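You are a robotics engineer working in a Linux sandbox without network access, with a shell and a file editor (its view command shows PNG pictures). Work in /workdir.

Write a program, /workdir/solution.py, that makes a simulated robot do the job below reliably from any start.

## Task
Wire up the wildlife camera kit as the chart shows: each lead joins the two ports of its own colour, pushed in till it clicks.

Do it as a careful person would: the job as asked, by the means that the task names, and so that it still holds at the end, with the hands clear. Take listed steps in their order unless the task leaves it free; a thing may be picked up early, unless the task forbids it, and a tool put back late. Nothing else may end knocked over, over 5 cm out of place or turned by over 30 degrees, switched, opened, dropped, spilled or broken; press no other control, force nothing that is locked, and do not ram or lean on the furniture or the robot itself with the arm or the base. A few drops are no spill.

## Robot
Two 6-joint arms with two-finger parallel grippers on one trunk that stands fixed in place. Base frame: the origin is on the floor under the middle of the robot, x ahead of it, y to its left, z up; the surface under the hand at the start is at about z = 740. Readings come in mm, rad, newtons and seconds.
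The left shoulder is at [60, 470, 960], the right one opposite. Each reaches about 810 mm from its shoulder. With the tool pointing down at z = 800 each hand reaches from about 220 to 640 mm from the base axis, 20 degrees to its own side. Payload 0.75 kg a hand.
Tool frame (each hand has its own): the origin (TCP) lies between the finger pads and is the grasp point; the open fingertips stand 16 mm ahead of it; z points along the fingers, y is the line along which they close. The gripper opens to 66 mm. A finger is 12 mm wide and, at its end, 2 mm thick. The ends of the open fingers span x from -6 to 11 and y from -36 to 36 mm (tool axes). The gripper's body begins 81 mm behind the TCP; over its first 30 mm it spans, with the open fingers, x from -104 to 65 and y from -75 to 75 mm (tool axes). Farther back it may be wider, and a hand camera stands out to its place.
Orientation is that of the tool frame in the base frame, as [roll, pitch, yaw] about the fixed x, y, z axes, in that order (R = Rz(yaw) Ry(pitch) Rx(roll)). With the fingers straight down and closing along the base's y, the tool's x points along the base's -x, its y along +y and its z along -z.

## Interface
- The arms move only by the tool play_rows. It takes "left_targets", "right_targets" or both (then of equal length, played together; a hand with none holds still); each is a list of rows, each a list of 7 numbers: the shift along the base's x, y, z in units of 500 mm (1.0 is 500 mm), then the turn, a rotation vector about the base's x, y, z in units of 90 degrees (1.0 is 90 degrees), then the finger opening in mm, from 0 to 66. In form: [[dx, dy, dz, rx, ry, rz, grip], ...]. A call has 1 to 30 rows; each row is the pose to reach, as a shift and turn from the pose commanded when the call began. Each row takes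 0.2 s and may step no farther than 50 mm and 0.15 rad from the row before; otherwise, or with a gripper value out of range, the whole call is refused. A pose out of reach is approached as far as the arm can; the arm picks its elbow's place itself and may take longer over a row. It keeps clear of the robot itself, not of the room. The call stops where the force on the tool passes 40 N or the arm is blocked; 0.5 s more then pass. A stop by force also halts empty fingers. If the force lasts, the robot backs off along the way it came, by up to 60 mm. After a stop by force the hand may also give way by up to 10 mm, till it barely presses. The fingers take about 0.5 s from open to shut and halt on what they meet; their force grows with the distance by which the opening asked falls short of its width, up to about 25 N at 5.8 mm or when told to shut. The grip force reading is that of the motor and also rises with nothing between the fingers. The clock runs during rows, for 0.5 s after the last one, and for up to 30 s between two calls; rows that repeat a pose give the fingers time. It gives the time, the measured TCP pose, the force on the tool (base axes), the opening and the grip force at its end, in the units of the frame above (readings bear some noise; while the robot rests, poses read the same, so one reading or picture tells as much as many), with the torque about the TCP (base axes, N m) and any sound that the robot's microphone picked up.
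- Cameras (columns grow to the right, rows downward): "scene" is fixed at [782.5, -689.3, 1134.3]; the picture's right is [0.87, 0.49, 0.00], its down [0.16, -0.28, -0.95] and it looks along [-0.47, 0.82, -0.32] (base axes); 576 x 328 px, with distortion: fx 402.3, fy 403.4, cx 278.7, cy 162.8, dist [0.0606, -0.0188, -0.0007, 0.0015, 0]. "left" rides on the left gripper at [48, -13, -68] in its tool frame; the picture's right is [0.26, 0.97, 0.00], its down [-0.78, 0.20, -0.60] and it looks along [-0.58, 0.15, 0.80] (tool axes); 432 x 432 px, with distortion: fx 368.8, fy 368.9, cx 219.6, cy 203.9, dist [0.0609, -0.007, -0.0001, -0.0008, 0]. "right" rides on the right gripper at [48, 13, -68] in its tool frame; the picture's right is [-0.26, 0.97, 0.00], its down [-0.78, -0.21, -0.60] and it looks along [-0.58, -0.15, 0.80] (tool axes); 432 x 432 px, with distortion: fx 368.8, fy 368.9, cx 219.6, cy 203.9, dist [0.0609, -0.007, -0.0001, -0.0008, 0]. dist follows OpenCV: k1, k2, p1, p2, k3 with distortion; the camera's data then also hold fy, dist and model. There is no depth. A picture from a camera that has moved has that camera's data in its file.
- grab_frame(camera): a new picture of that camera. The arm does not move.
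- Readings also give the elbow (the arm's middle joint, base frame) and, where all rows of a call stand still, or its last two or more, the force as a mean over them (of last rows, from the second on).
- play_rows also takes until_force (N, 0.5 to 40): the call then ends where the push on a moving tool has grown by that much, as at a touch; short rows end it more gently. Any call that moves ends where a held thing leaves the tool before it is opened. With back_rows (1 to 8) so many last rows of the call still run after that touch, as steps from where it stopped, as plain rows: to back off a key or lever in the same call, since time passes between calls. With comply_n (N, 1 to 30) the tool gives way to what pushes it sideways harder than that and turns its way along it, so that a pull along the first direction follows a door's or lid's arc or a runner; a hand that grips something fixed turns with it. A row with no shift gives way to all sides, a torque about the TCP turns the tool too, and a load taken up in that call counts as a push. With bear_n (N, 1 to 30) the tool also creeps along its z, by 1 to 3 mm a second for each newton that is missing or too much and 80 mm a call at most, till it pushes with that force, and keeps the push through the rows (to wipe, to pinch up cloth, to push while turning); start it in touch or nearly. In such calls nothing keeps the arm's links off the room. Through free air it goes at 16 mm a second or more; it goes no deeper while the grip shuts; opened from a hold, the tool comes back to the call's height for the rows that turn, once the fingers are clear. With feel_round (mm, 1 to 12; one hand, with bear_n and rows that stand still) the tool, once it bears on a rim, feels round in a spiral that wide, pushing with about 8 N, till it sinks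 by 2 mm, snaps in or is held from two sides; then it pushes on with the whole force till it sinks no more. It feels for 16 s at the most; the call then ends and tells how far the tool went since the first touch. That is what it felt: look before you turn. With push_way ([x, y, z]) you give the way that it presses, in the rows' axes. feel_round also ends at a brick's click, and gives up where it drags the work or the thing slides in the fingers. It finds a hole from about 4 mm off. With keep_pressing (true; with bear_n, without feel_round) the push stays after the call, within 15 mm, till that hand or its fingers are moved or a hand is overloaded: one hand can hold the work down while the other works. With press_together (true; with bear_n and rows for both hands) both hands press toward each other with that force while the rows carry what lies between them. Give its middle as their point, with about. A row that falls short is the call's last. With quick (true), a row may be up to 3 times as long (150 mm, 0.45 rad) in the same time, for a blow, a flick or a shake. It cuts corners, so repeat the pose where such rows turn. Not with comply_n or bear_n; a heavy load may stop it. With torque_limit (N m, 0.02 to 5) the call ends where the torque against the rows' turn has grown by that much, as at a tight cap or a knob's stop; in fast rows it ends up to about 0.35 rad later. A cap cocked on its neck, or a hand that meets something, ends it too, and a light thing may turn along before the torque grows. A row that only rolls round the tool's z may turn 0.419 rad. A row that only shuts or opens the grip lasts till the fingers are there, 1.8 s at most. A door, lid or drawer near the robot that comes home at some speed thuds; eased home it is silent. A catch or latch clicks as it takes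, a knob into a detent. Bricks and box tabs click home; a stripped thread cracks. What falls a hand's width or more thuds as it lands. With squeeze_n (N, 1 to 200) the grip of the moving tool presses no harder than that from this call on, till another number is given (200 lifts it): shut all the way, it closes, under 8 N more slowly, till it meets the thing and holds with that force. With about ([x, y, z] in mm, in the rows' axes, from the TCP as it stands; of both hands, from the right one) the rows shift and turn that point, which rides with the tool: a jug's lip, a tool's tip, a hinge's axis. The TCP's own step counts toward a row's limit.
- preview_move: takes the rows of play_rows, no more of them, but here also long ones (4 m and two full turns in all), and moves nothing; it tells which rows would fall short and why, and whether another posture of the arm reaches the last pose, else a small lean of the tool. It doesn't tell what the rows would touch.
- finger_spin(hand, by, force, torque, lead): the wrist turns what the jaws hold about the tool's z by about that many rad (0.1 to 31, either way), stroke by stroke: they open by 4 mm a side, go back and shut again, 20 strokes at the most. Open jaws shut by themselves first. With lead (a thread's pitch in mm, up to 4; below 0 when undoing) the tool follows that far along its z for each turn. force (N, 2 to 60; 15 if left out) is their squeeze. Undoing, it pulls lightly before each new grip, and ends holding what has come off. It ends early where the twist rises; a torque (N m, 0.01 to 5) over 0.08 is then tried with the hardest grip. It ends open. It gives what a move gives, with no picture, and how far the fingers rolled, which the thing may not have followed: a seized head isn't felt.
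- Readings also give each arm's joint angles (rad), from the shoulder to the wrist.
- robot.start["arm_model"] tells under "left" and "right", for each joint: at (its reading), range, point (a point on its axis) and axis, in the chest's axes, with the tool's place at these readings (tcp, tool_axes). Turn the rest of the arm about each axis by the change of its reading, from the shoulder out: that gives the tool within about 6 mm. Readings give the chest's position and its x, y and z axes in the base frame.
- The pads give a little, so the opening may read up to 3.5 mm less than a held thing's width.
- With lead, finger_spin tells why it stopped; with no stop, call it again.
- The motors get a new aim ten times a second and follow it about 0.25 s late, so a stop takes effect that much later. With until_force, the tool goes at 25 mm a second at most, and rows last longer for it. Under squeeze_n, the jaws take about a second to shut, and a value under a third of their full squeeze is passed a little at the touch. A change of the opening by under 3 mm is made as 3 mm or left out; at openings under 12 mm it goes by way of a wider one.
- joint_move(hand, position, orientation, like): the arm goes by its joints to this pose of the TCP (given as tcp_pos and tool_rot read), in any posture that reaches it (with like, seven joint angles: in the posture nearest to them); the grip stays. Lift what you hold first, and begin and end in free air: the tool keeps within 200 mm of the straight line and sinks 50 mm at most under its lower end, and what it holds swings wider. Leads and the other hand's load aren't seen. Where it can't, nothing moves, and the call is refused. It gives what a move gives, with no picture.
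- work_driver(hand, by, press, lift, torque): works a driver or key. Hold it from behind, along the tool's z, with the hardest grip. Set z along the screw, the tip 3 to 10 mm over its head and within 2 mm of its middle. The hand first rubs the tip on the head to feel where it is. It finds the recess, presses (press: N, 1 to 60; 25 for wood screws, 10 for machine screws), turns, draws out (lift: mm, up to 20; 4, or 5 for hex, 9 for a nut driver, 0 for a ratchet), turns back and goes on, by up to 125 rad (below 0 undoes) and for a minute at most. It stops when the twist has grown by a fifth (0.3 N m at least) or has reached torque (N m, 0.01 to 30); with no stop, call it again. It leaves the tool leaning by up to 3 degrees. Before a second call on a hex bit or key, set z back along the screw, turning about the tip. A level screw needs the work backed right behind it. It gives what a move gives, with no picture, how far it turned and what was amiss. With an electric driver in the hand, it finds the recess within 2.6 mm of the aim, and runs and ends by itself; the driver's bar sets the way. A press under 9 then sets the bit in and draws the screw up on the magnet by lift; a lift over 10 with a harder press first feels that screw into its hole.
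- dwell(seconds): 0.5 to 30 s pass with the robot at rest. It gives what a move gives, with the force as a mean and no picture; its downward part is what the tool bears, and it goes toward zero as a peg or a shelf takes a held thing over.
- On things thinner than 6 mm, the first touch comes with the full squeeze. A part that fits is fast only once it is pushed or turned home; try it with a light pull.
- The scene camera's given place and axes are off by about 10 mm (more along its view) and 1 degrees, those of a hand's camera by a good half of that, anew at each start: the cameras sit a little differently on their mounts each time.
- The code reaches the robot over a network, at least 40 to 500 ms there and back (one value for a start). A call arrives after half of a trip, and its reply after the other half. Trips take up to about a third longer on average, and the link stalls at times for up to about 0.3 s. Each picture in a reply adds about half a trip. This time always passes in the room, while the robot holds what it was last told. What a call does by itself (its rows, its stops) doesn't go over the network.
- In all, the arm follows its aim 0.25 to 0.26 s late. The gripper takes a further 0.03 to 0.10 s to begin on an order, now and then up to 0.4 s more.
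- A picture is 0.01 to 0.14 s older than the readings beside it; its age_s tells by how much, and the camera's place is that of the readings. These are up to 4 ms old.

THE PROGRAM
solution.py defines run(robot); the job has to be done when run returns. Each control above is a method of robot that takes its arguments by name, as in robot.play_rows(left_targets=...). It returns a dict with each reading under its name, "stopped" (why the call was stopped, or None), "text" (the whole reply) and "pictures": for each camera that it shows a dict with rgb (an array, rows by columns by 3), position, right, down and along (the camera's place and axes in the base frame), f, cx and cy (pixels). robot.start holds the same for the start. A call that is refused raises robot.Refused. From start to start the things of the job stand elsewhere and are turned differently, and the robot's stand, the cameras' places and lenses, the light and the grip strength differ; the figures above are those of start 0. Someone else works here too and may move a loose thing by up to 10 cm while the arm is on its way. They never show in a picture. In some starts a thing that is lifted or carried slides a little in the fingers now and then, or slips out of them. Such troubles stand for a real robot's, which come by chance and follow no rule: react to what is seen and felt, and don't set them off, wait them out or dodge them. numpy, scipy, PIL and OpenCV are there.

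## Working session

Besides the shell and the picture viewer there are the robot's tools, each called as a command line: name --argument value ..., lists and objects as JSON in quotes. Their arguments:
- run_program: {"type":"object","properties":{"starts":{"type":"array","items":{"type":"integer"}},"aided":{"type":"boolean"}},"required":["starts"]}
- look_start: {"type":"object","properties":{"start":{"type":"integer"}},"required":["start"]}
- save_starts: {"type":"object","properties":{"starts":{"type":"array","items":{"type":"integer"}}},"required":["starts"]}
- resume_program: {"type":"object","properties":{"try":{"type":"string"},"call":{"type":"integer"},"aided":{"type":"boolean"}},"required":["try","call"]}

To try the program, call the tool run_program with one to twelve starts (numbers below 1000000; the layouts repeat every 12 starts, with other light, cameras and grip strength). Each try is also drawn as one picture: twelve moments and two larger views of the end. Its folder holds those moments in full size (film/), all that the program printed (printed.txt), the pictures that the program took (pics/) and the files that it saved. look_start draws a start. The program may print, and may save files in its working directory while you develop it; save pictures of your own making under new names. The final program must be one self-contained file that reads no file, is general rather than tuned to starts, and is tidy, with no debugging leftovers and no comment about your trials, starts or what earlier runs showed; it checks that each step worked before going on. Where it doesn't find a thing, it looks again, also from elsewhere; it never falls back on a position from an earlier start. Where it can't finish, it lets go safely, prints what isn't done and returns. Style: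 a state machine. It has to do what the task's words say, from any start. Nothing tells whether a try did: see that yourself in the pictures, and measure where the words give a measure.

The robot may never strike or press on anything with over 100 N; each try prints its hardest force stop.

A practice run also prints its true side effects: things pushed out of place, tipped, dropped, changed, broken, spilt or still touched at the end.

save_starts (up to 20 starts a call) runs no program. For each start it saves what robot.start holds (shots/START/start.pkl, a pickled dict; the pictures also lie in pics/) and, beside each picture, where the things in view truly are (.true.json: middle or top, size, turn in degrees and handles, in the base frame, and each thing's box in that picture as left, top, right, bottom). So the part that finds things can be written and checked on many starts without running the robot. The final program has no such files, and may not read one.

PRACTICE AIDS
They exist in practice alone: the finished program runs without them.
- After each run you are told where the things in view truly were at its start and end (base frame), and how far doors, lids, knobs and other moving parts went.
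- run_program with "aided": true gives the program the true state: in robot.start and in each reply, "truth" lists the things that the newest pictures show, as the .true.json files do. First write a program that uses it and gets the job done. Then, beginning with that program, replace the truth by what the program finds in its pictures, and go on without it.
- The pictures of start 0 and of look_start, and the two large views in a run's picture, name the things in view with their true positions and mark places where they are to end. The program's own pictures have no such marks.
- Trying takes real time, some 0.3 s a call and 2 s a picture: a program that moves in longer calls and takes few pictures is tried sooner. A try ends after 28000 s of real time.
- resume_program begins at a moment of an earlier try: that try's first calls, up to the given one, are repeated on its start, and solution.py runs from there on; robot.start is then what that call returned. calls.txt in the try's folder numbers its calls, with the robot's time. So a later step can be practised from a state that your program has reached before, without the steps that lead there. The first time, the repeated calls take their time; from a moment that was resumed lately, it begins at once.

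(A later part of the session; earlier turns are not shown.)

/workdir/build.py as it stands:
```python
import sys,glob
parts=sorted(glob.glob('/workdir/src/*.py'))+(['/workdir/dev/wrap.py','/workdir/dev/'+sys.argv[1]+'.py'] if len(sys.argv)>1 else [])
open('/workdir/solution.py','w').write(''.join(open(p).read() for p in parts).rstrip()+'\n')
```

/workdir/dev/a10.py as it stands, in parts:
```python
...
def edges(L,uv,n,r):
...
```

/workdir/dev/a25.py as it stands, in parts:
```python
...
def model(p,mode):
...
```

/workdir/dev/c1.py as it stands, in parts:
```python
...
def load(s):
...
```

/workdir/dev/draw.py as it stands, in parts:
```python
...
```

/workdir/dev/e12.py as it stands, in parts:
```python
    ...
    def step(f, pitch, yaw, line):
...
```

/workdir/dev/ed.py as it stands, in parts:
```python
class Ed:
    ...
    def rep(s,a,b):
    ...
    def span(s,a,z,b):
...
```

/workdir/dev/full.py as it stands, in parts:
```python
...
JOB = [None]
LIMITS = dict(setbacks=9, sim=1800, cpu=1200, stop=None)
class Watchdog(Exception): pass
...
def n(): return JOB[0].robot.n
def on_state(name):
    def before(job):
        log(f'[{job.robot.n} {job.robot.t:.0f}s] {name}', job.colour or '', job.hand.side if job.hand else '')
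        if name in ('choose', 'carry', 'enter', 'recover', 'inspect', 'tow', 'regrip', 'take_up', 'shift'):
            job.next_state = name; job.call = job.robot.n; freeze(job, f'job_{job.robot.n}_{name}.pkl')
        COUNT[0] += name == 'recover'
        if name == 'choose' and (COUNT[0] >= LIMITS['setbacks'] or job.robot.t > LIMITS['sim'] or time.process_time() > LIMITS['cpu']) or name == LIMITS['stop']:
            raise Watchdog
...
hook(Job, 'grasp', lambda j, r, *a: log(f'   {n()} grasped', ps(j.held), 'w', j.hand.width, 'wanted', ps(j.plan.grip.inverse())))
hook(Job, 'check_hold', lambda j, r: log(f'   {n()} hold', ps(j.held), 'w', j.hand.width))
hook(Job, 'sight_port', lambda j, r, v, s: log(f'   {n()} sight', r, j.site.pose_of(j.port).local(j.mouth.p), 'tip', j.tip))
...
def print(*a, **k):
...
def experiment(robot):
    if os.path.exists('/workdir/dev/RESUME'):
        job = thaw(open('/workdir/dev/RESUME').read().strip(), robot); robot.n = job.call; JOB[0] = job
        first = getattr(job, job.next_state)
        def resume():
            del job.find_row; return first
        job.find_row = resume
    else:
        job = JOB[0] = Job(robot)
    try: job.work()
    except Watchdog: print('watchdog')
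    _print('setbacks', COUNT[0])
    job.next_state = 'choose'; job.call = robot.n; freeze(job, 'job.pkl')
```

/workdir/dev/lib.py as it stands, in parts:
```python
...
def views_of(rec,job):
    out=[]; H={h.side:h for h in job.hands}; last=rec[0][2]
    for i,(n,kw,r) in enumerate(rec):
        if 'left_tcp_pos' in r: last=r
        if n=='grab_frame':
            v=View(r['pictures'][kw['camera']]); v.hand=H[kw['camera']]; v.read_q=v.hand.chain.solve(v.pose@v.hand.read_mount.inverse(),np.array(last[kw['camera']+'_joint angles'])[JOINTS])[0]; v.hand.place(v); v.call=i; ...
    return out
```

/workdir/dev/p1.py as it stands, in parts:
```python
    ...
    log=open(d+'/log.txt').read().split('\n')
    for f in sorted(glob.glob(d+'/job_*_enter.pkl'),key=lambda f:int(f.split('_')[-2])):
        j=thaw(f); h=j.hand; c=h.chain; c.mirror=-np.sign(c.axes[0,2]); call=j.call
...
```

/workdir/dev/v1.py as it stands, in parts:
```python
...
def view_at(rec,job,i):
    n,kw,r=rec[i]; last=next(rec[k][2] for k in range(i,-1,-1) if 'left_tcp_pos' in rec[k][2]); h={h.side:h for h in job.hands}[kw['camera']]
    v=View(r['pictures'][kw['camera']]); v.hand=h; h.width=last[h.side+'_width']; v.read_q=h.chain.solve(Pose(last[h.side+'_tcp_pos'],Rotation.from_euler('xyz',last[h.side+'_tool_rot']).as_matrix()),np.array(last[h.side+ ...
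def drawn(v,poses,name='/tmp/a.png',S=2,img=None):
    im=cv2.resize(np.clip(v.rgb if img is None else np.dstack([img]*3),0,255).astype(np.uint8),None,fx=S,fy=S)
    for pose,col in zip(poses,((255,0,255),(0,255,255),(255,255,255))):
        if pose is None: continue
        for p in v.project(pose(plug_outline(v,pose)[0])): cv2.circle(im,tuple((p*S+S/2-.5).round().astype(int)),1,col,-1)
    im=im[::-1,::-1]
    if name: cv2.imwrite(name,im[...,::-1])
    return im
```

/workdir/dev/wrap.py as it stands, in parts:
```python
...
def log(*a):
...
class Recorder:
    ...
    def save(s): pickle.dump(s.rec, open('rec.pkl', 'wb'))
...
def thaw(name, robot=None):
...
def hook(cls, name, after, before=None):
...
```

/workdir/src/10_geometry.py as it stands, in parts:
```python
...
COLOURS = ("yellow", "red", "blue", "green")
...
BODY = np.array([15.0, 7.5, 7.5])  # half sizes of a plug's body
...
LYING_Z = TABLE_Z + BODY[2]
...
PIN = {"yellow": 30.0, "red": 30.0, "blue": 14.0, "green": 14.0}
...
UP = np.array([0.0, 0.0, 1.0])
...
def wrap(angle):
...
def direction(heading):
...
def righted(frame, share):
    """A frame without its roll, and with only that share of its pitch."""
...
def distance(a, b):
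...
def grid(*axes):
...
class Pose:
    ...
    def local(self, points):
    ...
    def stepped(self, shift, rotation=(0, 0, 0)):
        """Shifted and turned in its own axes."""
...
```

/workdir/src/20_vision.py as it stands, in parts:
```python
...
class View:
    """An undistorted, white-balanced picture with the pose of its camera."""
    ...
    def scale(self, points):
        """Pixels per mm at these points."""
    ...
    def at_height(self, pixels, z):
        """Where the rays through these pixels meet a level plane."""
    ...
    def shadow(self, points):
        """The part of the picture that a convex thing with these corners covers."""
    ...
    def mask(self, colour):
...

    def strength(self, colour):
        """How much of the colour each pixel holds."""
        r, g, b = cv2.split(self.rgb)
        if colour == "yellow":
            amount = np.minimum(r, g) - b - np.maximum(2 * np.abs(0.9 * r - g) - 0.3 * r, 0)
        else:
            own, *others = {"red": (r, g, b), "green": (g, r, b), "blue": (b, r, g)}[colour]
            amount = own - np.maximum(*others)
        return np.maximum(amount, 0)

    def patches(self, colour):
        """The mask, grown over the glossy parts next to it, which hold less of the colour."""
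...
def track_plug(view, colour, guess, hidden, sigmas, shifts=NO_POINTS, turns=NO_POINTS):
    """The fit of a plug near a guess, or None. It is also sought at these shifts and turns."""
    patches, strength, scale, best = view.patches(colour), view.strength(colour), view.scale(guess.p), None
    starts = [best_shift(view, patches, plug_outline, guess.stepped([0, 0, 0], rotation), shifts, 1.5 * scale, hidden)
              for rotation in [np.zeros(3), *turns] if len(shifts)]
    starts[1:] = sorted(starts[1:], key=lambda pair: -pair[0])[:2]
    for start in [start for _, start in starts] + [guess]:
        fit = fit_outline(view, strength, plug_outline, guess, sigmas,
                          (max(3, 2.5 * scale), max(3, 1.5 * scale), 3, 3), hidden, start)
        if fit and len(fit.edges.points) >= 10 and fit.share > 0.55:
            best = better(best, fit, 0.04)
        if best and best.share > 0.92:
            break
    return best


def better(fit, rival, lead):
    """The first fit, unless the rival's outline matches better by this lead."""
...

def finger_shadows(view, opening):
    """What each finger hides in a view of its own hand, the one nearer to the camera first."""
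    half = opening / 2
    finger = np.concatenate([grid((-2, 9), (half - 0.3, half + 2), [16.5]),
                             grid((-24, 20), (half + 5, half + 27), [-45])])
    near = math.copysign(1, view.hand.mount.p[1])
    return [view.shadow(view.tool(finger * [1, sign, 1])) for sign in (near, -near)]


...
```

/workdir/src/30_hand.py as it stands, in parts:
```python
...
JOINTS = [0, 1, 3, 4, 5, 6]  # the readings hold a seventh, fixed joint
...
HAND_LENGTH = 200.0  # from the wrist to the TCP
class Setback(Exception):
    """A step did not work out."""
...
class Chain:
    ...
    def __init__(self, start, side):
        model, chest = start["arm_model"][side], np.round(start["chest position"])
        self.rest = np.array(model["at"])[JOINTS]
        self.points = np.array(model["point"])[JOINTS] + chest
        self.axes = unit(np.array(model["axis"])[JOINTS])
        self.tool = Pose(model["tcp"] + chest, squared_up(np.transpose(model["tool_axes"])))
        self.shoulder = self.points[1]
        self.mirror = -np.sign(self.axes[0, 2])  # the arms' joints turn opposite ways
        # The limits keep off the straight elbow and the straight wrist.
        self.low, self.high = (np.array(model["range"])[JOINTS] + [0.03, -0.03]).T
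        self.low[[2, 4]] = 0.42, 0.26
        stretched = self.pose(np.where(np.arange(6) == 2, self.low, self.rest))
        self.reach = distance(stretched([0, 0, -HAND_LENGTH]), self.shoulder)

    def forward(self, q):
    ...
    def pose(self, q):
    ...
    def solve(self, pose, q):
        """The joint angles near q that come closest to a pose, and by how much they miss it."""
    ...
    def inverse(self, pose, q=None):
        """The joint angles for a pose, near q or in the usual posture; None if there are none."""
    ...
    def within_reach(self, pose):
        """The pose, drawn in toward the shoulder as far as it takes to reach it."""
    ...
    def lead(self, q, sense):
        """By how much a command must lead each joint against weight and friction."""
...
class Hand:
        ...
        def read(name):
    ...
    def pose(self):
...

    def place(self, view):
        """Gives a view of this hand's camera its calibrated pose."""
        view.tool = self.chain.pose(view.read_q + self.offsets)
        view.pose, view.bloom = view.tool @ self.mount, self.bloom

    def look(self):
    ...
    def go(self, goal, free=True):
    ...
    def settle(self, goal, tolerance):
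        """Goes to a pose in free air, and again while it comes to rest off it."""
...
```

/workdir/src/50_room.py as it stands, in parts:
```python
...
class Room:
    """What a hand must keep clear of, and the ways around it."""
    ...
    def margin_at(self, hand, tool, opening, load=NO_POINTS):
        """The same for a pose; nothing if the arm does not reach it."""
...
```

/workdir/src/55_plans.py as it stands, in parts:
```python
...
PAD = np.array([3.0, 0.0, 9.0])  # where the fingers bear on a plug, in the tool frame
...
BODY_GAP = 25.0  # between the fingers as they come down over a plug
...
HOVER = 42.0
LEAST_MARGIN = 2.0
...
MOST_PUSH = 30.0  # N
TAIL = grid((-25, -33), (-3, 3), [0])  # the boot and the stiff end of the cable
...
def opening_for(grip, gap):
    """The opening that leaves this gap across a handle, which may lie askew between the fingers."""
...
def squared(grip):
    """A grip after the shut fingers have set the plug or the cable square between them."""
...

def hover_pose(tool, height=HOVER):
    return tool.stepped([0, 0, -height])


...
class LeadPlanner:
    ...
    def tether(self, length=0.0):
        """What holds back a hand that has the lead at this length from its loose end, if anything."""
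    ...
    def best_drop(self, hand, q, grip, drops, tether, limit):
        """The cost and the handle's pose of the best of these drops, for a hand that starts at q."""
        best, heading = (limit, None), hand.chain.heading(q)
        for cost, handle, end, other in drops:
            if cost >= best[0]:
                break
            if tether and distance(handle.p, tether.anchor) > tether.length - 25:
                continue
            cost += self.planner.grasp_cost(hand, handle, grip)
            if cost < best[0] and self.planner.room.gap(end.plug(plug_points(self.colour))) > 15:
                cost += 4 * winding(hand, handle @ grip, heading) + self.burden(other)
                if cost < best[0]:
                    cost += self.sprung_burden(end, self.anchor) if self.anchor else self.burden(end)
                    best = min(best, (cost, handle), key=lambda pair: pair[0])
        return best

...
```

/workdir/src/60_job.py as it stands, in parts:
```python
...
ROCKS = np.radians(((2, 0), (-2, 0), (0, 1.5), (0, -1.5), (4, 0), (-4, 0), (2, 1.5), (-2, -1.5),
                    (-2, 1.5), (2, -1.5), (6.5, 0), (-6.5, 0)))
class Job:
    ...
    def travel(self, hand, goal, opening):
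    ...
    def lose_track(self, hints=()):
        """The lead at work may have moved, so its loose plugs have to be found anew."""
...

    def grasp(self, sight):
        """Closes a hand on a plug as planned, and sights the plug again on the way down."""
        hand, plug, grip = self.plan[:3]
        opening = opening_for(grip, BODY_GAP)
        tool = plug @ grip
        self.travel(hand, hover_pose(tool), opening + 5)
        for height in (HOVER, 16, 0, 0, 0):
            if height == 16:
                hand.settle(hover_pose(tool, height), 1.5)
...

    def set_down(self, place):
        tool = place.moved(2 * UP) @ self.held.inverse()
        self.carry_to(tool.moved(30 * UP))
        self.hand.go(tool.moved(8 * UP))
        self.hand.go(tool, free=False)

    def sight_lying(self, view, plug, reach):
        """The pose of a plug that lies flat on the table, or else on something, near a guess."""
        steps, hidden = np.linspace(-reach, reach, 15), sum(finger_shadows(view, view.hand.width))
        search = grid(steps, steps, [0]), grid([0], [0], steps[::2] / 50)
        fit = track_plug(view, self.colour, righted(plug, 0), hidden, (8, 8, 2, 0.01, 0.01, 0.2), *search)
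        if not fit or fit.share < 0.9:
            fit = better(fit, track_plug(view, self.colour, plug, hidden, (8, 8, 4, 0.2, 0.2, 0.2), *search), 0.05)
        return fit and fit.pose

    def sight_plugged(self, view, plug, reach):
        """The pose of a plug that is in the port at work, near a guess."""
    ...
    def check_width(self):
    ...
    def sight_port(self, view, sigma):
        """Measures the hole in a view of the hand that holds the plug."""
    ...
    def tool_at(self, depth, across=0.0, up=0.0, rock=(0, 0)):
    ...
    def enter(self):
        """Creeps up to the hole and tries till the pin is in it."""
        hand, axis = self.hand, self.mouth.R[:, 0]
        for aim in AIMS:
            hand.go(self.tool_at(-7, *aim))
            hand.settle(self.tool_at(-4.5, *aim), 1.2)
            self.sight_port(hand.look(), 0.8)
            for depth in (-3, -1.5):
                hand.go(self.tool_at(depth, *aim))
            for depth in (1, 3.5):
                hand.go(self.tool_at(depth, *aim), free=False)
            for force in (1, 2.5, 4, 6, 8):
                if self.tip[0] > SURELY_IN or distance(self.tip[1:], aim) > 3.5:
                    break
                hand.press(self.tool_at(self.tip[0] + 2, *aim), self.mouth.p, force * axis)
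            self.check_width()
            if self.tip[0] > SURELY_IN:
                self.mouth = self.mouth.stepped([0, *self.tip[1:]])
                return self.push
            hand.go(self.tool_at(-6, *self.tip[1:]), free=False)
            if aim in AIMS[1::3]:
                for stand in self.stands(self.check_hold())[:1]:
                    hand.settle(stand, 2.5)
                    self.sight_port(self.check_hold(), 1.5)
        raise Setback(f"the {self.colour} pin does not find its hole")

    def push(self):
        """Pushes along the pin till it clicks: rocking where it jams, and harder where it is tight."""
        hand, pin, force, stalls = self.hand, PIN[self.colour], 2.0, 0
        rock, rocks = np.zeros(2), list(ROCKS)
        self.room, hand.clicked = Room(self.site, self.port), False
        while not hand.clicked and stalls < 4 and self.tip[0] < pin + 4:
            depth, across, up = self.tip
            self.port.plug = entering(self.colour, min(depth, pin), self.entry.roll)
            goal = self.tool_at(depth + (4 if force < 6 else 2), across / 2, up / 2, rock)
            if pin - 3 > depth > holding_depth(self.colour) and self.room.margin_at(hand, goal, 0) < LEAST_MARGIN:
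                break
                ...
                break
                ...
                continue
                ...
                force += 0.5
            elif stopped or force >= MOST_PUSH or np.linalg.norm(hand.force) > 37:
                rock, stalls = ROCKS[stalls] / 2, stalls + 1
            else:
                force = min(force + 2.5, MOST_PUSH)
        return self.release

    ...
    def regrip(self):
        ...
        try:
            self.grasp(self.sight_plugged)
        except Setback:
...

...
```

```bash
cd /workdir; dev/lg.sh 030_start15 612 630 | cut -c1-150; dev/lg.sh 030_start15 455 472 | cut -c1-150; dev/lg.sh 030_start15 305 342 | grep -v track| cut -c1-150; python3 - <<'E'
import pickle
rec=pickle.load(open('runs/030_start15/rec.pkl','rb'))
print(rec[553][2]['text'][:900])
E
```

```text
 614 track [0.7 -1.9 -2.9]r[-0.4 -0 0.1] sh 1.00 n 26 rms 0.24
 615 grasped [-3.1 0 14.9]r[0 -150.2 0] w 13.6 wanted [-3.2 0 14.2]r[0 -150 0]
[615 1127s] push blue left
 616 tip [9.8 -0.1 -1] F [-31.4 13.7 11.5] w 13.6 ff 2
 !![617 play_rows] stopped in row 2 (left hand): limit at 40 N
 617 tip [9.8 -0.3 -1.5] F [1.5 0.8 5.5] w 13.6 ff 4
 618 tip [10.1 -0.5 -1.6] F [-33.4 12.8 8.4] w 13.6 ff 4
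 619 tip [9.9 -0.5 -1.5] F [-4.1 -1.6 -1.8] w 13.6 ff 7
 620 tip [10.1 -0.4 -1.6] F [-6.6 0.2 3.3] w 13.6 ff 10
 621 tip [10.2 -0.5 -1.7] F [-21.3 4.2 5.6] w 13.6 ff 12
 622 tip [10.4 -0.6 -1.5] F [-17.2 2.5 5.5] w 13.6 ff 14
 !![623 play_rows] stopped in row 2 (left hand): limit at 40 N
 623 tip [10.1 -0.4 -1.5] F [-1.8 1.2 4.7] w 13.6 ff 17
 624 tip [10.4 -0 -0.6] F [-8.8 -3.1 -0.5] w 13.6 ff 17
 !![625 play_rows] stopped in row 2 (left hand): limit at 40 N
 625 tip [10.3 0.2 -0.5] F [-3.1 3 6.9] w 13.6 ff 20
 !![626 play_rows] stopped in row 3 (left hand): limit at 40 N
 626 tip [12.1 0.2 -0.2] F [10.9 -3.9 2.3] w 13.6 ff 20
 !![627 play_rows] heard: snap
 627 tip [13.6 0.4 0.1] F [-32.7 5.6 -0.1] w 13.6 ff 20
[627 1144s] release blue left
 628 tip [13.3 0.5 0.1] F [2 -1.3 -3.8] w 13.6 ff 0
 629 tip [13.1 0.6 0.2] F [1.3 -1.4 -4.6] w 13.6 ff 0
 455 tip [-7.6 0.3 -1.4] F [-10.2 2.3 0.5] w 13.6
 456 tip [-4.5 -0.5 -0.1] F [-10.4 1.8 1.3] w 13.6
 457 sight True [-0.7 -0.1 -0.8] tip [-4.6 -0.6 -0.6]
 458 tip [-3.3 -1 0] F [-10.3 3 0.4] w 13.6
 459 tip [-1.4 -0.2 0.1] F [-10.3 2.5 1.4] w 13.6
 460 tip [0.5 0.1 -1] F [-10.3 2.5 0.1] w 13.6
 461 tip [3.7 0 -0.2] F [-10.9 3.2 1.2] w 13.6
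 462 tip [5.8 0.3 0.3] F [-11.6 2.5 1.2] w 13.6 ff 1
 463 tip [9.6 0.2 0.3] F [-12.9 1.8 0.2] w 13.6 ff 2
[463 874s] push red left
 464 tip [13.4 -0.2 -0.4] F [-15 2.2 1.7] w 13.6 ff 2
 465 tip [17.8 0 -0.4] F [-16.3 3 1.9] w 13.6 ff 2
 466 tip [20.4 0 -0.3] F [-21.6 3.8 5.5] w 13.6 ff 2
 467 tip [22.6 -0.1 -0.6] F [-22.7 3.5 4.3] w 13.6 ff 2
 468 tip [25.3 -0.2 -0.5] F [-23.5 3.3 5.4] w 13.6 ff 2
 469 tip [27.3 -0.2 -0.7] F [-22.7 3.4 4.8] w 13.6 ff 2
 470 tip [29.4 -0.2 -0.8] F [-23.6 3.4 4.4] w 13.6 ff 2
 !![471 play_rows] heard: snap
 471 tip [31 -0.2 -0.8] F [-24.8 2.9 5.7] w 13.6 ff 2
[471 885s] release red left
 472 tip [30.7 -0.3 -0.9] F [10.4 -2.2 3.1] w 13.6 ff 0
 305 tip [7.2 0.3 -0.4] F [-17.3 3.9 0.9] w 13.6 ff 8
[305 579s] push green left
 306 tip [9 -0 -0.3] F [-21.7 6.6 6.3] w 13.6 ff 2
 307 tip [9.6 -0.3 -1] F [-22.7 7.2 10] w 13.6 ff 2
 308 tip [9.9 -0.3 -1.9] F [-30.4 9.4 9.5] w 13.6 ff 4
 309 tip [9.7 -0.5 -1.9] F [-2.9 -2.4 2.3] w 13.6 ff 7
 310 tip [9.9 -0.5 -1.9] F [-22.4 4.2 7.8] w 13.6 ff 10
 311 tip [9.9 -0.5 -1.9] F [-26.9 4.2 9] w 13.6 ff 12
 312 tip [10 -0.4 -1.9] F [-37.2 8 7.3] w 13.6 ff 14
 313 tip [10 -0.5 -1.9] F [-36.5 8.2 5] w 13.6 ff 14
 314 tip [10.5 -0.5 -1.3] F [-8.7 -3.1 -0.1] w 13.6 ff 14
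 315 tip [10.6 -0.5 -1.1] F [-30.4 4.3 7.3] w 13.6 ff 17
 !![316 play_rows] stopped in row 2 (left hand): limit at 40 N
 316 tip [10.3 -0.3 -1.1] F [-5.8 2.3 4.7] w 13.6 ff 20
 !![317 play_rows] stopped in row 2 (left hand): limit at 40 N
 317 tip [11.3 -0.5 -1.1] F [-6.3 1.6 6.3] w 13.6 ff 20
[317 595s] release green left
 318 tip [11.1 -0.4 -1] F [-2.3 0.9 -0.3] w 13.6 ff 0
 319 tip [11 -0.5 -1] F [-0.2 0.5 -0.7] w 13.6 ff 0
 321 released [-17.9 0 0]r[0 0 0] False
[321 600s] choose green left
 plan regrip green left [390.9 -124.9 775.9]h-44 t30 r0 s-0 a-8 -> [403.7 -137.4 775.9] cost 0.8 | plugs []
[321 600s] regrip green left
 332 grasped [-3.5 0 15.5]r[0 -150 0] w 14.0 wanted [-3.2 0 14.2]r[0 -150 0]
[332 622s] push green left
 333 tip [9.3 0.3 -0.7] F [-16.5 3.3 10.1] w 14.0 ff 2
 334 tip [9.4 0.2 -0.8] F [-35.6 10.5 12] w 14.0 ff 4
 335 tip [9.5 0.3 -0.9] F [-31.7 9.6 8.7] w 14.0 ff 4
 336 tip [9.5 0.4 -1] F [-32.3 9.2 7.6] w 14.0 ff 7
 337 tip [10.1 0.7 -1.3] F [-11.7 0 9.9] w 14.0 ff 10
 338 tip [12.1 0.5 -1.4] F [-19.6 2.6 3.9] w 14.0 ff 12
 !![339 play_rows] heard: snap
 339 tip [12.8 0.9 -1.5] F [-35 8.4 5.4] w 13.6 ff 12
[339 632s] release green left
 340 tip [12.4 1 -1.4] F [-10.7 4.1 -3.3] w 13.6 ff 0
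 341 tip [12.4 1 -1.4] F [-6.1 2.1 -1.9] w 13.6 ff 0
time_s: 1016.7
left_tcp_pos: [295.0, -195.9, 781.6]
left_tool_rot: [-2.616, 0.444, 2.592]
left_contact_force: [1.2, 1.7, 6.5]
left_wrist_torque: [-0.15, -0.13, 0.11]
left_width: 13.6
left_gripper_force: 33.0
left_joint angles: [1.178, 1.164, 0.0, 0.7, 0.316, 0.653, 0.316]
left_elbow: [174.1, 193.9, 1023.8]
right_tcp_pos: [248.7, -451.2, 1048.0]
right_tool_rot: [3.14, -0.056, 3.133]
right_contact_force: [0.3, -0.5, 0.6]
right_wrist_torque: [0.02, -0.02, 0.02]
right_width: 66.1
right_gripper_force: 0.1
right_joint angles: [0.091, -0.527, 0.0, 2.105, 0.009, 1.621, 0.099]
right_elbow: [-38.9, -479.0, 1249.1]
left joints allow a turn about the tool's z of: [3.316, -2.618]
chest position: [0.0, 0.3, 959.8]
chest axes: [[1.0, 0.0, 0.0002], [0.0, 1.0, -0.0004], [-0.0002, 0.0004, 1.0]]
stops so far: 6, the hardest at 40 N
stopped in row 3 (left hand): the force on the tool passed its limit at 40 
```

```bash
cd /workdir; cp -r src /tmp/src_v3; cat dev/ed.py; sed -n 100,172p src/40_site.py
```

```text
class Ed:
    def __init__(s,name):
        import glob; s.p=(glob.glob('/workdir/src/'+name+'*') or ['/workdir/dev/'+name])[0]; s.s=open(s.p).read()
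    def rep(s,a,b):
        assert s.s.count(a)==1,(s.s.count(a),a); s.s=s.s.replace(a,b); return s
    def span(s,a,z,b):
        assert s.s.count(a)==1,(s.s.count(a),a); i=s.s.index(a); j=s.s.index(z,i+1) if z else len(s.s); s.s=s.s[:i]+b+s.s[j:]; return s
    def __enter__(s): return s
    def __exit__(s,t,*a):
        if t is None: open(s.p,'w').write(s.s)
        for _ in range(rounds):
            matrix, vector, slacks = np.zeros((count, count)), np.zeros(count), []
            for slope, error in self.prior_terms(count):
                matrix += slope.T @ slope
                vector += slope.T @ error
            for view in self.views:
                slope, own, error = self.view_terms(view, count)
                inverse = np.linalg.inv(own.T @ own + np.diag(VIEW_SLACK ** -2))
                link, pull = own.T @ slope, own.T @ error + view.slack / VIEW_SLACK ** 2
                matrix += slope.T @ slope - link.T @ inverse @ link
                vector += slope.T @ error - link.T @ inverse @ pull
                slacks.append((view, inverse @ link, inverse @ pull))
            step = -np.linalg.solve(matrix, vector)
            for view, link, pull in slacks:
                view.slack = view.slack - pull - link @ step
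            for hand, part in zip(self.hands, step[:26].reshape(2, 13)):
                hand.offsets = hand.offsets + part[:6]
                hand.mount_error = hand.mount_error + part[6:12]
                hand.bloom += part[12]
            self.origin = self.origin + step[27] * self.frame.R[:, 0]
            self.yaw += step[26]
            for port, part in zip(self.ports, step[28:].reshape(-1, 3)):
                port.p = port.p + part
        self.merge_twins()

    def merge_twins(self):
        """A port that was first seen far off its place may have been noted twice."""
        for port, twin in itertools.combinations(list(self.ports), 2):
            if port.colour == twin.colour and distance(port.p, twin.p) < 35 and {port, twin} <= set(self.ports):
                port.sightings += twin.sightings
                self.ports.remove(twin)
                for view in self.views:
                    view.rings = [(port if seen is twin else seen, edges) for seen, edges in view.rings]

    def prior_terms(self, count):
        """Weighted slopes and errors of what is known without the rings."""
        columns, frame = np.eye(count), self.frame
        for k, hand in enumerate(self.hands):
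            values = np.r_[hand.offsets, hand.mount_error, hand.bloom - 0.25]
            yield columns[13 * k:13 * k + 13] / HAND_SIGMAS[:, None], values / HAND_SIGMAS
        for view, edges in self.fingers:
            view.pose, first = view.hand.mount, 13 * self.hands.index(view.hand) + 6
            error, gradient = view.misfit(edges.points, edges)
            slope = -np.hstack([gradient, np.cross(edges.points - view.pose.p, gradient)])
            yield slope @ columns[first:first + 6] / 0.7, error / 0.7
        yield columns[26:28] * [[1], [0.01]], np.zeros(2)
        for k, port in enumerate(self.ports):
            own, (depth, side, _) = columns[28 + 3 * k:31 + 3 * k], frame.local(port.p)
            slope = [frame.R[:, 0] @ own + side * columns[26] - columns[27], own[2], 0.01 * frame.R[:, 1] @ own]
            weight = 2.0 / (1 + depth ** 2 / 100 + (port.p[2] - PORT_Z) ** 2 / 100)
            yield weight * np.array(slope), weight * np.array([depth, port.p[2] - PORT_Z, 0])

    def view_terms(self, view, count):
        """Weighted slopes (by the shared and by the view's own unknowns) and errors of one view."""
        hand, first = view.hand, 13 * self.hands.index(view.hand)
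        hand.place(view)
        view.pose = view.pose.moved(view.slack[:3], view.slack[3:])
        by_hand = np.hstack([hand.chain.jacobian(view.read_q + hand.offsets, view.pose.p),
                             np.kron(np.eye(2), view.tool.R)])
        terms = []
        for port, edges in view.rings:
            points = self.pose_of(port)(edges.points)
            error, gradient = view.misfit(points, edges)
            own = -np.hstack([gradient, np.cross(points - view.pose.p, gradient)])
            slope, column = np.zeros((len(error), count)), 28 + 3 * self.ports.index(port)
            slope[:, first:first + 13] = np.column_stack([own @ by_hand, np.ones_like(error)])
            slope[:, 26] = np.cross(points - port.p, gradient)[:, 2]
            slope[:, column:column + 3] = gradient
            weight = 1 / math.sqrt(0.4 ** 2 + np.mean(error ** 2))
            terms.append((weight * slope, weight * own, weight * error))
        return [np.concatenate(part) for part in zip(*terms)]
```

```bash
cd /workdir/dev; cat > /tmp/t.py <<'E'
import sys; sys.path.insert(0,'/workdir/dev')
from lib import *
np.set_printoptions(precision=3)
j=thaw('/workdir/runs/030_start22/job_173_take_up.pkl'); h=j.plan.hand
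print(h.offsets,h.chain.low,h.chain.high); print(h.chain.inverse(j.plan.handle@j.plan.grip))
rec=pickle.load(open('/workdir/runs/030_start22/rec.pkl','rb'))
for i in range(176,187):
    if 'left_joint angles' in rec[i][2]: print(i,rec[i][2]['left_joint angles'],rec[i][2]['left_tcp_pos'])
print(rec[0][2]['arm_model']['left']['range'])
E
python3 /tmp/t.py
```

```text
[ 0.016  0.001 -0.003 -0.018 -0.003 -0.059] [-3.024 -1.785  0.42  -3.024  0.26  -3.024] [3.024 1.192 3.077 3.024 2.169 3.024]
[ 0.954  0.606  1.798 -0.043  1.071  2.982]
176 [0.944, 0.59, 0.0, 1.759, -0.042, 1.14, 3.061] [278.3, 181.2, 777.9]
177 [0.946, 0.59, 0.0, 1.763, -0.042, 1.136, 3.061] [277.3, 181.7, 777.0]
178 [0.946, 0.581, 0.0, 1.768, -0.038, 1.131, 3.061] [277.2, 181.2, 778.8]
180 [0.946, 0.583, 0.0, 1.775, -0.038, 1.117, 3.058] [277.2, 180.8, 776.5]
181 [0.946, 0.599, 0.0, 1.787, -0.04, 1.093, 3.06] [275.2, 183.8, 767.5]
183 [0.946, 0.6, 0.0, 1.787, -0.04, 1.093, 3.06] [275.1, 184.1, 767.1]
185 [0.946, 0.6, 0.0, 1.789, -0.044, 1.091, 3.06] [275.5, 184.7, 766.6]
[[-3.05433, 3.05433], [-1.81514, 1.22173], [0.0, 0.0], [0.03491, 3.10669], [-3.05433, 3.05433], [-1.8326, 2.19911], [-3.05433, 3.05433]]
```

```bash
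cd /workdir/dev; cat > /tmp/e.py <<'E'
import sys; sys.path.insert(0,'/workdir/dev')
from ed import Ed
with Ed('30') as e:
    e.rep('''        # The limits keep off the straight elbow and the straight wrist.
        self.low, self.high = (np.array(model["range"])[JOINTS] + [0.03, -0.03]).T
        self.low[[2, 4]] = 0.42, 0.26
        stretched = self.pose(np.where(np.arange(6) == 2, self.low, self.rest))
        self.reach = distance(stretched([0, 0, -HAND_LENGTH]), self.shoulder)
''','''        self.ranges = np.array(model["range"])[JOINTS]
        self.low, self.high = self.limits(np.zeros(6))
        stretched = self.pose(np.where(np.arange(6) == 2, self.low, self.rest))
        self.reach = distance(stretched([0, 0, -HAND_LENGTH]), self.shoulder)

    def limits(self, offsets):
        """The least and the most angles, given by how much the true ones exceed the readings."""
        low = self.ranges[:, 0] + np.maximum(offsets, 0) + 0.03
        low[[2, 4]] = 0.42, 0.26  # short of the straight elbow and the straight wrist
        return low, self.ranges[:, 1] + np.minimum(offsets, 0) - 0.03
''')
    e.rep('''    def place(self, view):''','''    def correct(self, step):
        """Adds to the errors of the joints, of the camera's mount and of its colour edges."""
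        self.offsets, self.mount_error = self.offsets + step[:6], self.mount_error + step[6:12]
        self.bloom += step[12]
        self.chain.low, self.chain.high = self.chain.limits(self.offsets)

    def place(self, view):''')
with Ed('40') as e:
    e.rep('''                hand.offsets = hand.offsets + part[:6]
                hand.mount_error = hand.mount_error + part[6:12]
                hand.bloom += part[12]
''','''                hand.correct(part)
''')
with Ed('20') as e:
    e.rep('''    def strength(self, colour):''','''    def others(self, colour):
        """The mask of all the leads' colours but this one."""
        return np.max([self.mask(other) for other in COLOURS if other != colour], 0)

    def strength(self, colour):''')
    e.rep('''    patches, strength, scale, best = view.patches(colour), view.strength(colour), view.scale(guess.p), None
''','''    patches, strength, scale, best = view.patches(colour), view.strength(colour), view.scale(guess.p), None
    hidden = hidden + cv2.dilate(view.others(colour), np.ones((7, 7)))
''')
    e.rep('''def finger_shadows(''','''def is_snagged(view, colour, plug):
    """Whether another lead shows on the pin of a plug or on the front of its body."""
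    front = view.shadow(plug(grid((8, BODY[0] + PIN[colour]), (-6, 6), (2, 8))))
    return (front * view.others(colour)).sum() > 5 * view.scale(plug.p) ** 2


def finger_shadows(''')
with Ed('60') as e:
    e.span('''    def grasp(self, sight):''','''    def set_down(''','''    def grasp(self, sight, approaches):
        """Closes a hand on a plug as planned, sighting it on the way down; tells whether it is snagged."""
        hand, plug, grip = self.plan[:3]
        opening = opening_for(grip, BODY_GAP)
        tool = plug @ grip
        self.travel(hand, hover_pose(tool), opening + 5)
        for height in (HOVER, 16, 0, 0, 0):
            if height == 16:
                hand.settle(hover_pose(tool, height), 1.5)
            elif height == 0:
                if hand.pose.local(tool.p)[2] > 9:
                    hand.go(hover_pose(tool, 6))
                hand.go(tool, free=False)
            view = hand.look()
            plug = sight(view, plug, 21 if height == HOVER else 5)
            if plug is None:
                raise Setback(f"the {self.colour} plug is not where it was seen")
            hand.opening = opening
            tool = next((near for near in approaches(plug, grip, tool)
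                         if self.room.margin_at(hand, near, opening) > 0), None)
            if tool is None:
                raise Setback(f"there is no room to grasp the {self.colour} plug")
            error = np.abs(plug.R.T @ (tool.p - hand.pose.p))
            if (error < (3.5, 2.5, 2)).all():
                break
        if error[1:].max() > 4.5 or abs(plug.local(hand.pose(PAD))[0]) > BODY[0] - 2:
            raise Setback(f"the fingers did not get round the {self.colour} plug")
        self.held = squared(plug.inverse() @ hand.pose).inverse()
        hand.grip(0)
        self.check_width()
        return is_snagged(view, self.colour, plug)

    def lift(self):
        """Grasps a lying plug and lifts it off the table."""
        snagged = self.grasp(self.sight_lying, approaches_to_lying)
        self.plugs[self.colour].remove(self.plan.handle)
        self.lose_track()
        self.room = Room(self.site, tether=self.lead.tether())
        if snagged:
            self.slip_out()
        self.hand.go(self.hand.chain.within_reach(hover_pose(self.hand.pose, 30)))
        self.check_width()

    def slip_out(self):
        """Draws the held plug backward with its pin down, so that a cable across it slides off."""
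        hand, plug = self.hand, righted(self.hand.pose @ self.held, 0).at_height(LYING_Z)
        for length, pitch, swing in grid((60, 45, 30), (0.3, 0), (0, 0.5, -0.5)):
            back = -length * direction(swing)
            tools = [plug.stepped(share * back + (4 + 36 * pitch) * UP, [0, pitch, 0]) @ self.held.inverse()
                     for share in (0.15, 1)]
            if all(self.room.margin_at(hand, tool, 0, self.held(TAIL)) > LEAST_MARGIN for tool in tools):
                for tool in tools:
                    hand.go(tool, free=False)
                return

''')
    e.rep('''        return fit and fit.pose

    def sight_plugged''','''        # From close by, a poor fit shows that the plug is still there but does not place it better.
        return fit and (plug if fit.share < 0.85 and reach < 10 else fit.pose)

    def sight_plugged''')
    e.rep('''self.grasp(self.sight_plugged)''','''self.grasp(self.sight_plugged, lambda plug, grip, _: [plug @ grip])''')
    e.rep('''            self.sight_port(hand.look(), 0.8)
''','''            view = hand.look()
            self.sight_port(view, 0.8)
            if self.used[self.colour, "snag"] < 3 and is_snagged(view, self.colour, view.tool @ self.held):
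                self.used[self.colour, "snag"] += 1
                raise Setback(f"another cable would be caught behind the {self.colour} plug")
''')
    e.rep('''            goal = self.tool_at(depth + (4 if force < 6 else 2), across / 2, up / 2, rock)
''','''            # The harder the push, the less of it comes from aiming ahead, which also bears sideways.
            goal = self.tool_at(depth + np.interp(force, (4.5, 7, 15), (4, 2, 1)), across / 2, up / 2, rock)
''')
    e.rep('''            elif stopped or force >= MOST_PUSH or np.linalg.norm(hand.force) > 37:
                rock, stalls = ROCKS[stalls] / 2, stalls + 1
            else:
                force = min(force + 2.5, MOST_PUSH)
''','''                continue
            if stopped or force >= MOST_PUSH:
                rock, stalls = ROCKS[stalls] / 2, stalls + 1
            force = min(force + 2.5, MOST_PUSH)
''')
    e.rep('stalls < 4 and','stalls < 5 and')
with Ed('55') as e:
    e.rep('''def hover_pose(''','''def approaches_to_lying(plug, grip, aimed):
    """Tool poses for a grip on a plug that may be tipped, the best first.

    The fingers follow its pitch if they can. They set it flat, unless it stands so far on an edge
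    that they would merely clamp it there.
    """
    def rating(tool):
        _, y, z = plug.R.T @ tool.R[:, 1]
        return abs(wrap(4 * math.atan2(z, y))) / 4 > 0.4, round(distance(tool.R[2, 1], [aimed.R[2, 1]]), 1)

    shifts = [shift for shift in (0, 3, -3) if abs(grip(PAD)[0] + shift) < 10.5]
    return sorted((righted(plug, share).stepped([shift, 0, 5 * abs(roll)], [roll, 0, 0]) @ grip
                   for shift, share, roll in grid(shifts, (1, 0.5, 0), (0, 0.22, -0.22, 0.44, -0.44))), key=rating)


def hover_pose(''')
E
python3 /tmp/e.py; grep -n "def approaches_to_lying" -A16 ../src/55_plans.py | tail -9
```

```text
87-        return abs(wrap(4 * math.atan2(z, y))) / 4 > 0.4, round(distance(tool.R[2, 1], [aimed.R[2, 1]]), 1)
88-
89-    shifts = [shift for shift in (0, 3, -3) if abs(grip(PAD)[0] + shift) < 10.5]
90-    return sorted((righted(plug, share).stepped([shift, 0, 5 * abs(roll)], [roll, 0, 0]) @ grip
91-                   for shift, share, roll in grid(shifts, (1, 0.5, 0), (0, 0.22, -0.22, 0.44, -0.44))), key=rating)
92-
93-
94-def hover_pose(tool, height=HOVER):
95-    return tool.stepped([0, 0, -height])
```

```bash
cd /workdir/dev; python3 - <<'E'
from ed import Ed
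with Ed('55') as e:
    e.rep('round(distance(tool.R[2, 1], [aimed.R[2, 1]]), 1)','round(abs(tool.R[2, 1] - aimed.R[2, 1]) / 0.22)')
E
cat v1.py; cat > s1.py <<'E'
import sys,glob
from lib import *
from PIL import Image
ims=[]
def view_of(rec,i,h):
    k=max(k for k in range(i) if 'left_tcp_pos' in rec[k][2]); v=View(rec[i][2]['pictures'][h.side]); v.hand=h
    v.read_q=h.chain.solve(v.pose@h.read_mount.inverse(),np.array(rec[k][2][h.side+'_joint angles'])[JOINTS])[0]; h.place(v); return v
for d in sorted(sum((glob.glob('/workdir/runs/'+a+'*') for a in sys.argv[1:]),[])):
    rec=pickle.load(open(d+'/rec.pkl','rb')); out=[]
    for f in sorted(glob.glob(d+'/job_*_enter.pkl')+glob.glob(d+'/job_*_carry.pkl'),key=lambda f:int(f.split('_')[-2])):
        j=thaw(f); h=j.hand
        frames=[k for k in range(len(rec)) if rec[k][0]=='grab_frame']
        i=min(k for k in frames if k>j.call) if 'enter' in f else max(k for k in frames if k<=j.call)
        v=view_of(rec,i,h); plug=v.tool@j.held
        front=v.shadow(plug(grid((8, BODY[0] + PIN[j.colour]), (-6, 6), (2, 8))))
        a=(front*v.others(j.colour)).sum()/v.scale(plug.p)**2
        if a>0.3:
            out.append(f"{i}{f.split('_')[-1][0]}:{a:.1f}")
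            im=np.clip(v.rgb,0,255).astype(np.uint8).copy(); cs=cv2.findContours(front.astype(np.uint8),0,2)[0]; cv2.drawContours(im,cs,-1,(255,0,255),1)
            im=np.ascontiguousarray(im[::-1,::-1][60:400,50:390]); cv2.putText(im,d[-3:]+' '+out[-1],(3,15),0,.55,(255,255,255),1); ims.append(cv2.resize(im,(260,260),interpolation=cv2.INTER_AREA))
    print(d[-11:],out)
while len(ims)%6: ims.append(ims[0]*0)
Image.fromarray(np.vstack([np.hstack(ims[k:k+6]) for k in range(0,min(len(ims),18),6)])).save('/tmp/a.png')
E
python3 s1.py 030 029
```

```text
exec(open('/workdir/dev/lib.py').read())
import glob
def opened(run,snap):
    d=glob.glob('/workdir/runs/'+run+'*')[0]; job=thaw(glob.glob(f'{d}/job_{snap}_*.pkl')[-1]); rec=pickle.load(open(d+'/rec.pkl','rb'))
    return job,rec
def view_at(rec,job,i):
    n,kw,r=rec[i]; last=next(rec[k][2] for k in range(i,-1,-1) if 'left_tcp_pos' in rec[k][2]); h={h.side:h for h in job.hands}[kw['camera']]
    v=View(r['pictures'][kw['camera']]); v.hand=h; h.width=last[h.side+'_width']; v.read_q=h.chain.solve(Pose(last[h.side+'_tcp_pos'],Rotation.from_euler('xyz',last[h.side+'_tool_rot']).as_matrix()),np.array(last[h.side+'_joint angles'])[JOINTS])[0]; h.place(v); return v
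def drawn(v,poses,name='/tmp/a.png',S=2,img=None):
    im=cv2.resize(np.clip(v.rgb if img is None else np.dstack([img]*3),0,255).astype(np.uint8),None,fx=S,fy=S)
    for pose,col in zip(poses,((255,0,255),(0,255,255),(255,255,255))):
        if pose is None: continue
        for p in v.project(pose(plug_outline(v,pose)[0])): cv2.circle(im,tuple((p*S+S/2-.5).round().astype(int)),1,col,-1)
    im=im[::-1,::-1]
    if name: cv2.imwrite(name,im[...,::-1])
    return im
/029_start0 ['316c:22.5']
/029_start2 ['382c:2.9', '449c:41.3', '555c:1.5']
/029_start3 ['403c:29.7', '414e:47.6']
/029_start6 ['210c:43.2']
030_start13 ['303c:3.8']
030_start15 ['279c:15.8', '448c:1.4']
030_start16 ['254c:34.9', '263e:25.5', '304c:36.4']
030_start19 ['213c:17.9']
030_start20 ['219c:10.9']
030_start22 ['257c:1.1']
```

View /tmp/a.png

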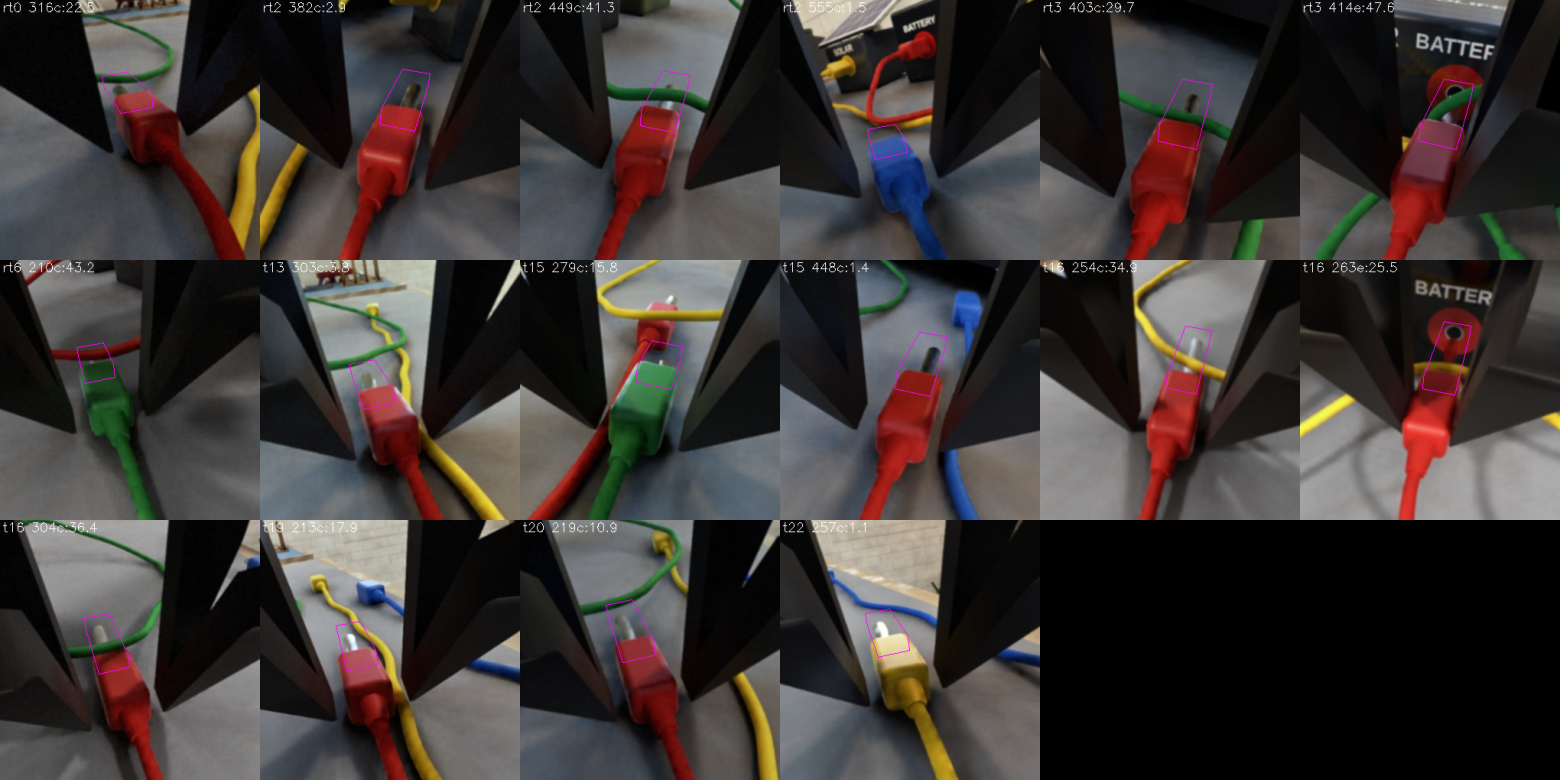

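```bash
cd /workdir; python3 - <<'E'
import sys; sys.path.insert(0,'dev')
from ed import Ed
with Ed('full.py') as e:
    e.rep('''        job = thaw(open('/workdir/dev/RESUME').read().strip(), robot); robot.n = job.call; JOB[0] = job
''','''        jobs = [(thaw(l.split()[0], robot), int(l.split()[1])) for l in open('/workdir/dev/RESUME') if l.strip()]
        job, more = min(jobs, key=lambda p: sum(distance(h.read_pose.p, robot.start[h.side + '_tcp_pos']) for h in p[0].hands))
        robot.n = job.call; JOB[0] = job; LIMITS['calls'] = job.call + more
''')
    e.rep("robot.t > LIMITS['sim'] or","robot.t > LIMITS['sim'] or job.robot.n > LIMITS['calls'] or")
    e.rep("stop=None)","stop=None, calls=9999)")
    e.rep("hook(Job, 'check_hold'","hook(Job, 'slip_out', lambda j, r: log(f'   {n()} slipped out'))\nhook(Job, 'check_hold'")
E
ls runs/030_start16/job_241* runs/030_start13/job_501* runs/030_start15/job_479* runs/030_start22/job_423*
cat > dev/RESUME <<'E'
/workdir/runs/030_start16/job_241_take_up.pkl 75
/workdir/runs/030_start13/job_501_take_up.pkl 40
/workdir/runs/030_start15/job_479_take_up.pkl 100
/workdir/runs/030_start22/job_423_take_up.pkl 40
E
python3 build.py full
```

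```text
runs/030_start13/job_501_take_up.pkl
runs/030_start15/job_479_take_up.pkl
runs/030_start16/job_241_take_up.pkl
runs/030_start22/job_423_take_up.pkl
```

resume_program --try "030_start16" --call 241 --aided true

```text
start 16: the program ran to its end; ended at 438 s after 94 calls; force stops 0; side effects: none; picture: runs/031_start16/film.png
truly, at the start (base frame, mm): blue lead middle [276.0, -60.0, 744.0]; blue plug middle [279.0, 97.0, 747.0], turned -95.0 degrees; blue plug middle [272.0, -217.0, 747.0], turned -91.0 degrees; yellow lead middle [388.0, 69.0, 744.0]; yellow plug middle [342.0, 279.0, 747.0], turned -110.0 degrees; yellow plug middle [439.0, -139.0, 748.0], turned -73.0 degrees; red lead middle [372.0, -124.0, 744.0]; red plug middle [370.0, 41.0, 747.0], turned -88.0 degrees; red plug middle [374.0, -289.0, 747.0], turned -93.0 degrees; green lead middle [414.0, -73.0, 743.0]; green plug middle [404.0, 132.0, 747.0], turned -85.0 degrees; green plug middle [415.0, -279.0, 747.0], turned -94.0 degrees; wiring chart middle [763.0, 8.0, 873.0], turned -71.0 degrees
truly, at the end (base frame, mm): blue lead middle [276.0, -60.0, 744.0]; blue plug middle [279.0, 97.0, 747.0], turned -95.0 degrees; blue plug middle [272.0, -217.0, 747.0], turned -91.0 degrees; yellow lead middle [372.0, 131.0, 757.0]; yellow plug middle [474.0, 250.0, 776.0], turned -70.0 degrees; yellow plug middle [475.0, 19.0, 776.0], turned 145.0 degrees; red lead middle [365.0, 42.0, 755.0]; red plug middle [474.0, 125.0, 776.0], turned -90.0 degrees; red plug middle [368.0, -109.0, 747.0], turned -165.0 degrees; green lead middle [372.0, -238.0, 756.0]; green plug middle [466.0, -119.0, 776.0], turned 9.0 degrees; green plug middle [465.0, -355.0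, 776.0], turned 131.0 degrees; wiring chart middle [763.0, 8.0, 873.0], turned -71.0 degrees
watchdog
setbacks 0
calls 335 sim 438 real 127 s cpu 3
```

resume_program --try "030_start13" --call 501 --aided true

```text
start 13: the program ran to its end; ended at 866 s after 52 calls; force stops 0; side effects: none; picture: runs/032_start13/film.png
truly, at the start (base frame, mm): blue lead middle [355.0, -92.0, 744.0]; blue plug middle [243.0, 18.0, 747.0], turned -48.0 degrees; blue plug middle [466.0, -203.0, 747.0], turned -45.0 degrees; yellow lead middle [438.0, -96.0, 743.0]; yellow plug middle [285.0, 55.0, 747.0], turned -51.0 degrees; yellow plug middle [591.0, -247.0, 747.0], turned -45.0 degrees; red lead middle [391.0, 5.0, 744.0]; red plug middle [275.0, 123.0, 747.0], turned -44.0 degrees; red plug middle [507.0, -112.0, 747.0], turned -49.0 degrees; green lead middle [415.0, 66.0, 743.0]; green plug middle [262.0, 205.0, 747.0], turned -49.0 degrees; green plug middle [569.0, -73.0, 747.0], turned -46.0 degrees
truly, at the end (base frame, mm): blue lead middle [355.0, -92.0, 744.0]; blue plug middle [243.0, 18.0, 747.0], turned -49.0 degrees; blue plug middle [466.0, -203.0, 747.0], turned -45.0 degrees; yellow lead middle [247.0, 150.0, 779.0]; yellow plug middle [230.0, 301.0, 776.0], turned -44.0 degrees; yellow plug middle [393.0, 137.0, 776.0], turned -84.0 degrees; red lead middle [309.0, 99.0, 762.0]; red plug middle [318.0, 212.0, 776.0], turned 134.0 degrees; red plug middle [426.0, 105.0, 776.0], turned -78.0 degrees; green lead middle [504.0, -118.0, 757.0]; green plug middle [484.0, 33.0, 776.0], turned 83.0 degrees; green plug middle [652.0, -133.0, 776.0], turned -134.0 degrees
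watchdog
setbacks 0
calls 553 sim 866 real 123 s cpu 4
```

resume_program --try "030_start15" --call 479 --aided true

```text
start 15: the program ran to its end; ended at 1056 s after 87 calls; force stops 2, the hardest at 40 N; side effects: none; picture: runs/033_start15/film.png
truly, at the start (base frame, mm): blue lead middle [309.0, 36.0, 744.0]; blue plug middle [424.0, 142.0, 747.0], turned -141.0 degrees; blue plug middle [194.0, -71.0, 747.0], turned -137.0 degrees; yellow lead middle [465.0, 12.0, 744.0]; yellow plug middle [596.0, 182.0, 747.0], turned -134.0 degrees; yellow plug middle [337.0, -160.0, 748.0], turned -129.0 degrees; red lead middle [332.0, -45.0, 744.0]; red plug middle [456.0, 64.0, 747.0], turned -137.0 degrees; red plug middle [208.0, -154.0, 747.0], turned -142.0 degrees; green lead middle [382.0, -88.0, 743.0]; green plug middle [529.0, 55.0, 747.0], turned -139.0 degrees; green plug middle [231.0, -227.0, 747.0], turned -138.0 degrees; wiring chart middle [608.0, -397.0, 873.0], turned -141.0 degrees
truly, at the end (base frame, mm): blue lead middle [309.0, -98.0, 765.0]; blue plug middle [420.0, -99.0, 776.0], turned 5.0 degrees; blue plug middle [308.0, -209.0, 776.0], turned 46.0 degrees; yellow lead middle [501.0, 112.0, 765.0]; yellow plug middle [654.0, 124.0, 776.0], turned -8.0 degrees; yellow plug middle [491.0, -39.0, 776.0], turned -173.0 degrees; red lead middle [452.0, 45.0, 765.0]; red plug middle [565.0, 36.0, 776.0], turned -117.0 degrees; red plug middle [458.0, -72.0, 776.0], turned -59.0 degrees; green lead middle [237.0, -149.0, 756.0]; green plug middle [386.0, -131.0, 776.0], turned -47.0 degrees; green plug middle [221.0, -298.0, 776.0], turned 45.0 degrees; wiring chart middle [608.0, -397.0, 873.0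], turned -141.0 degrees
setbacks 0
calls 566 sim 1055 real 161 s cpu 7
```

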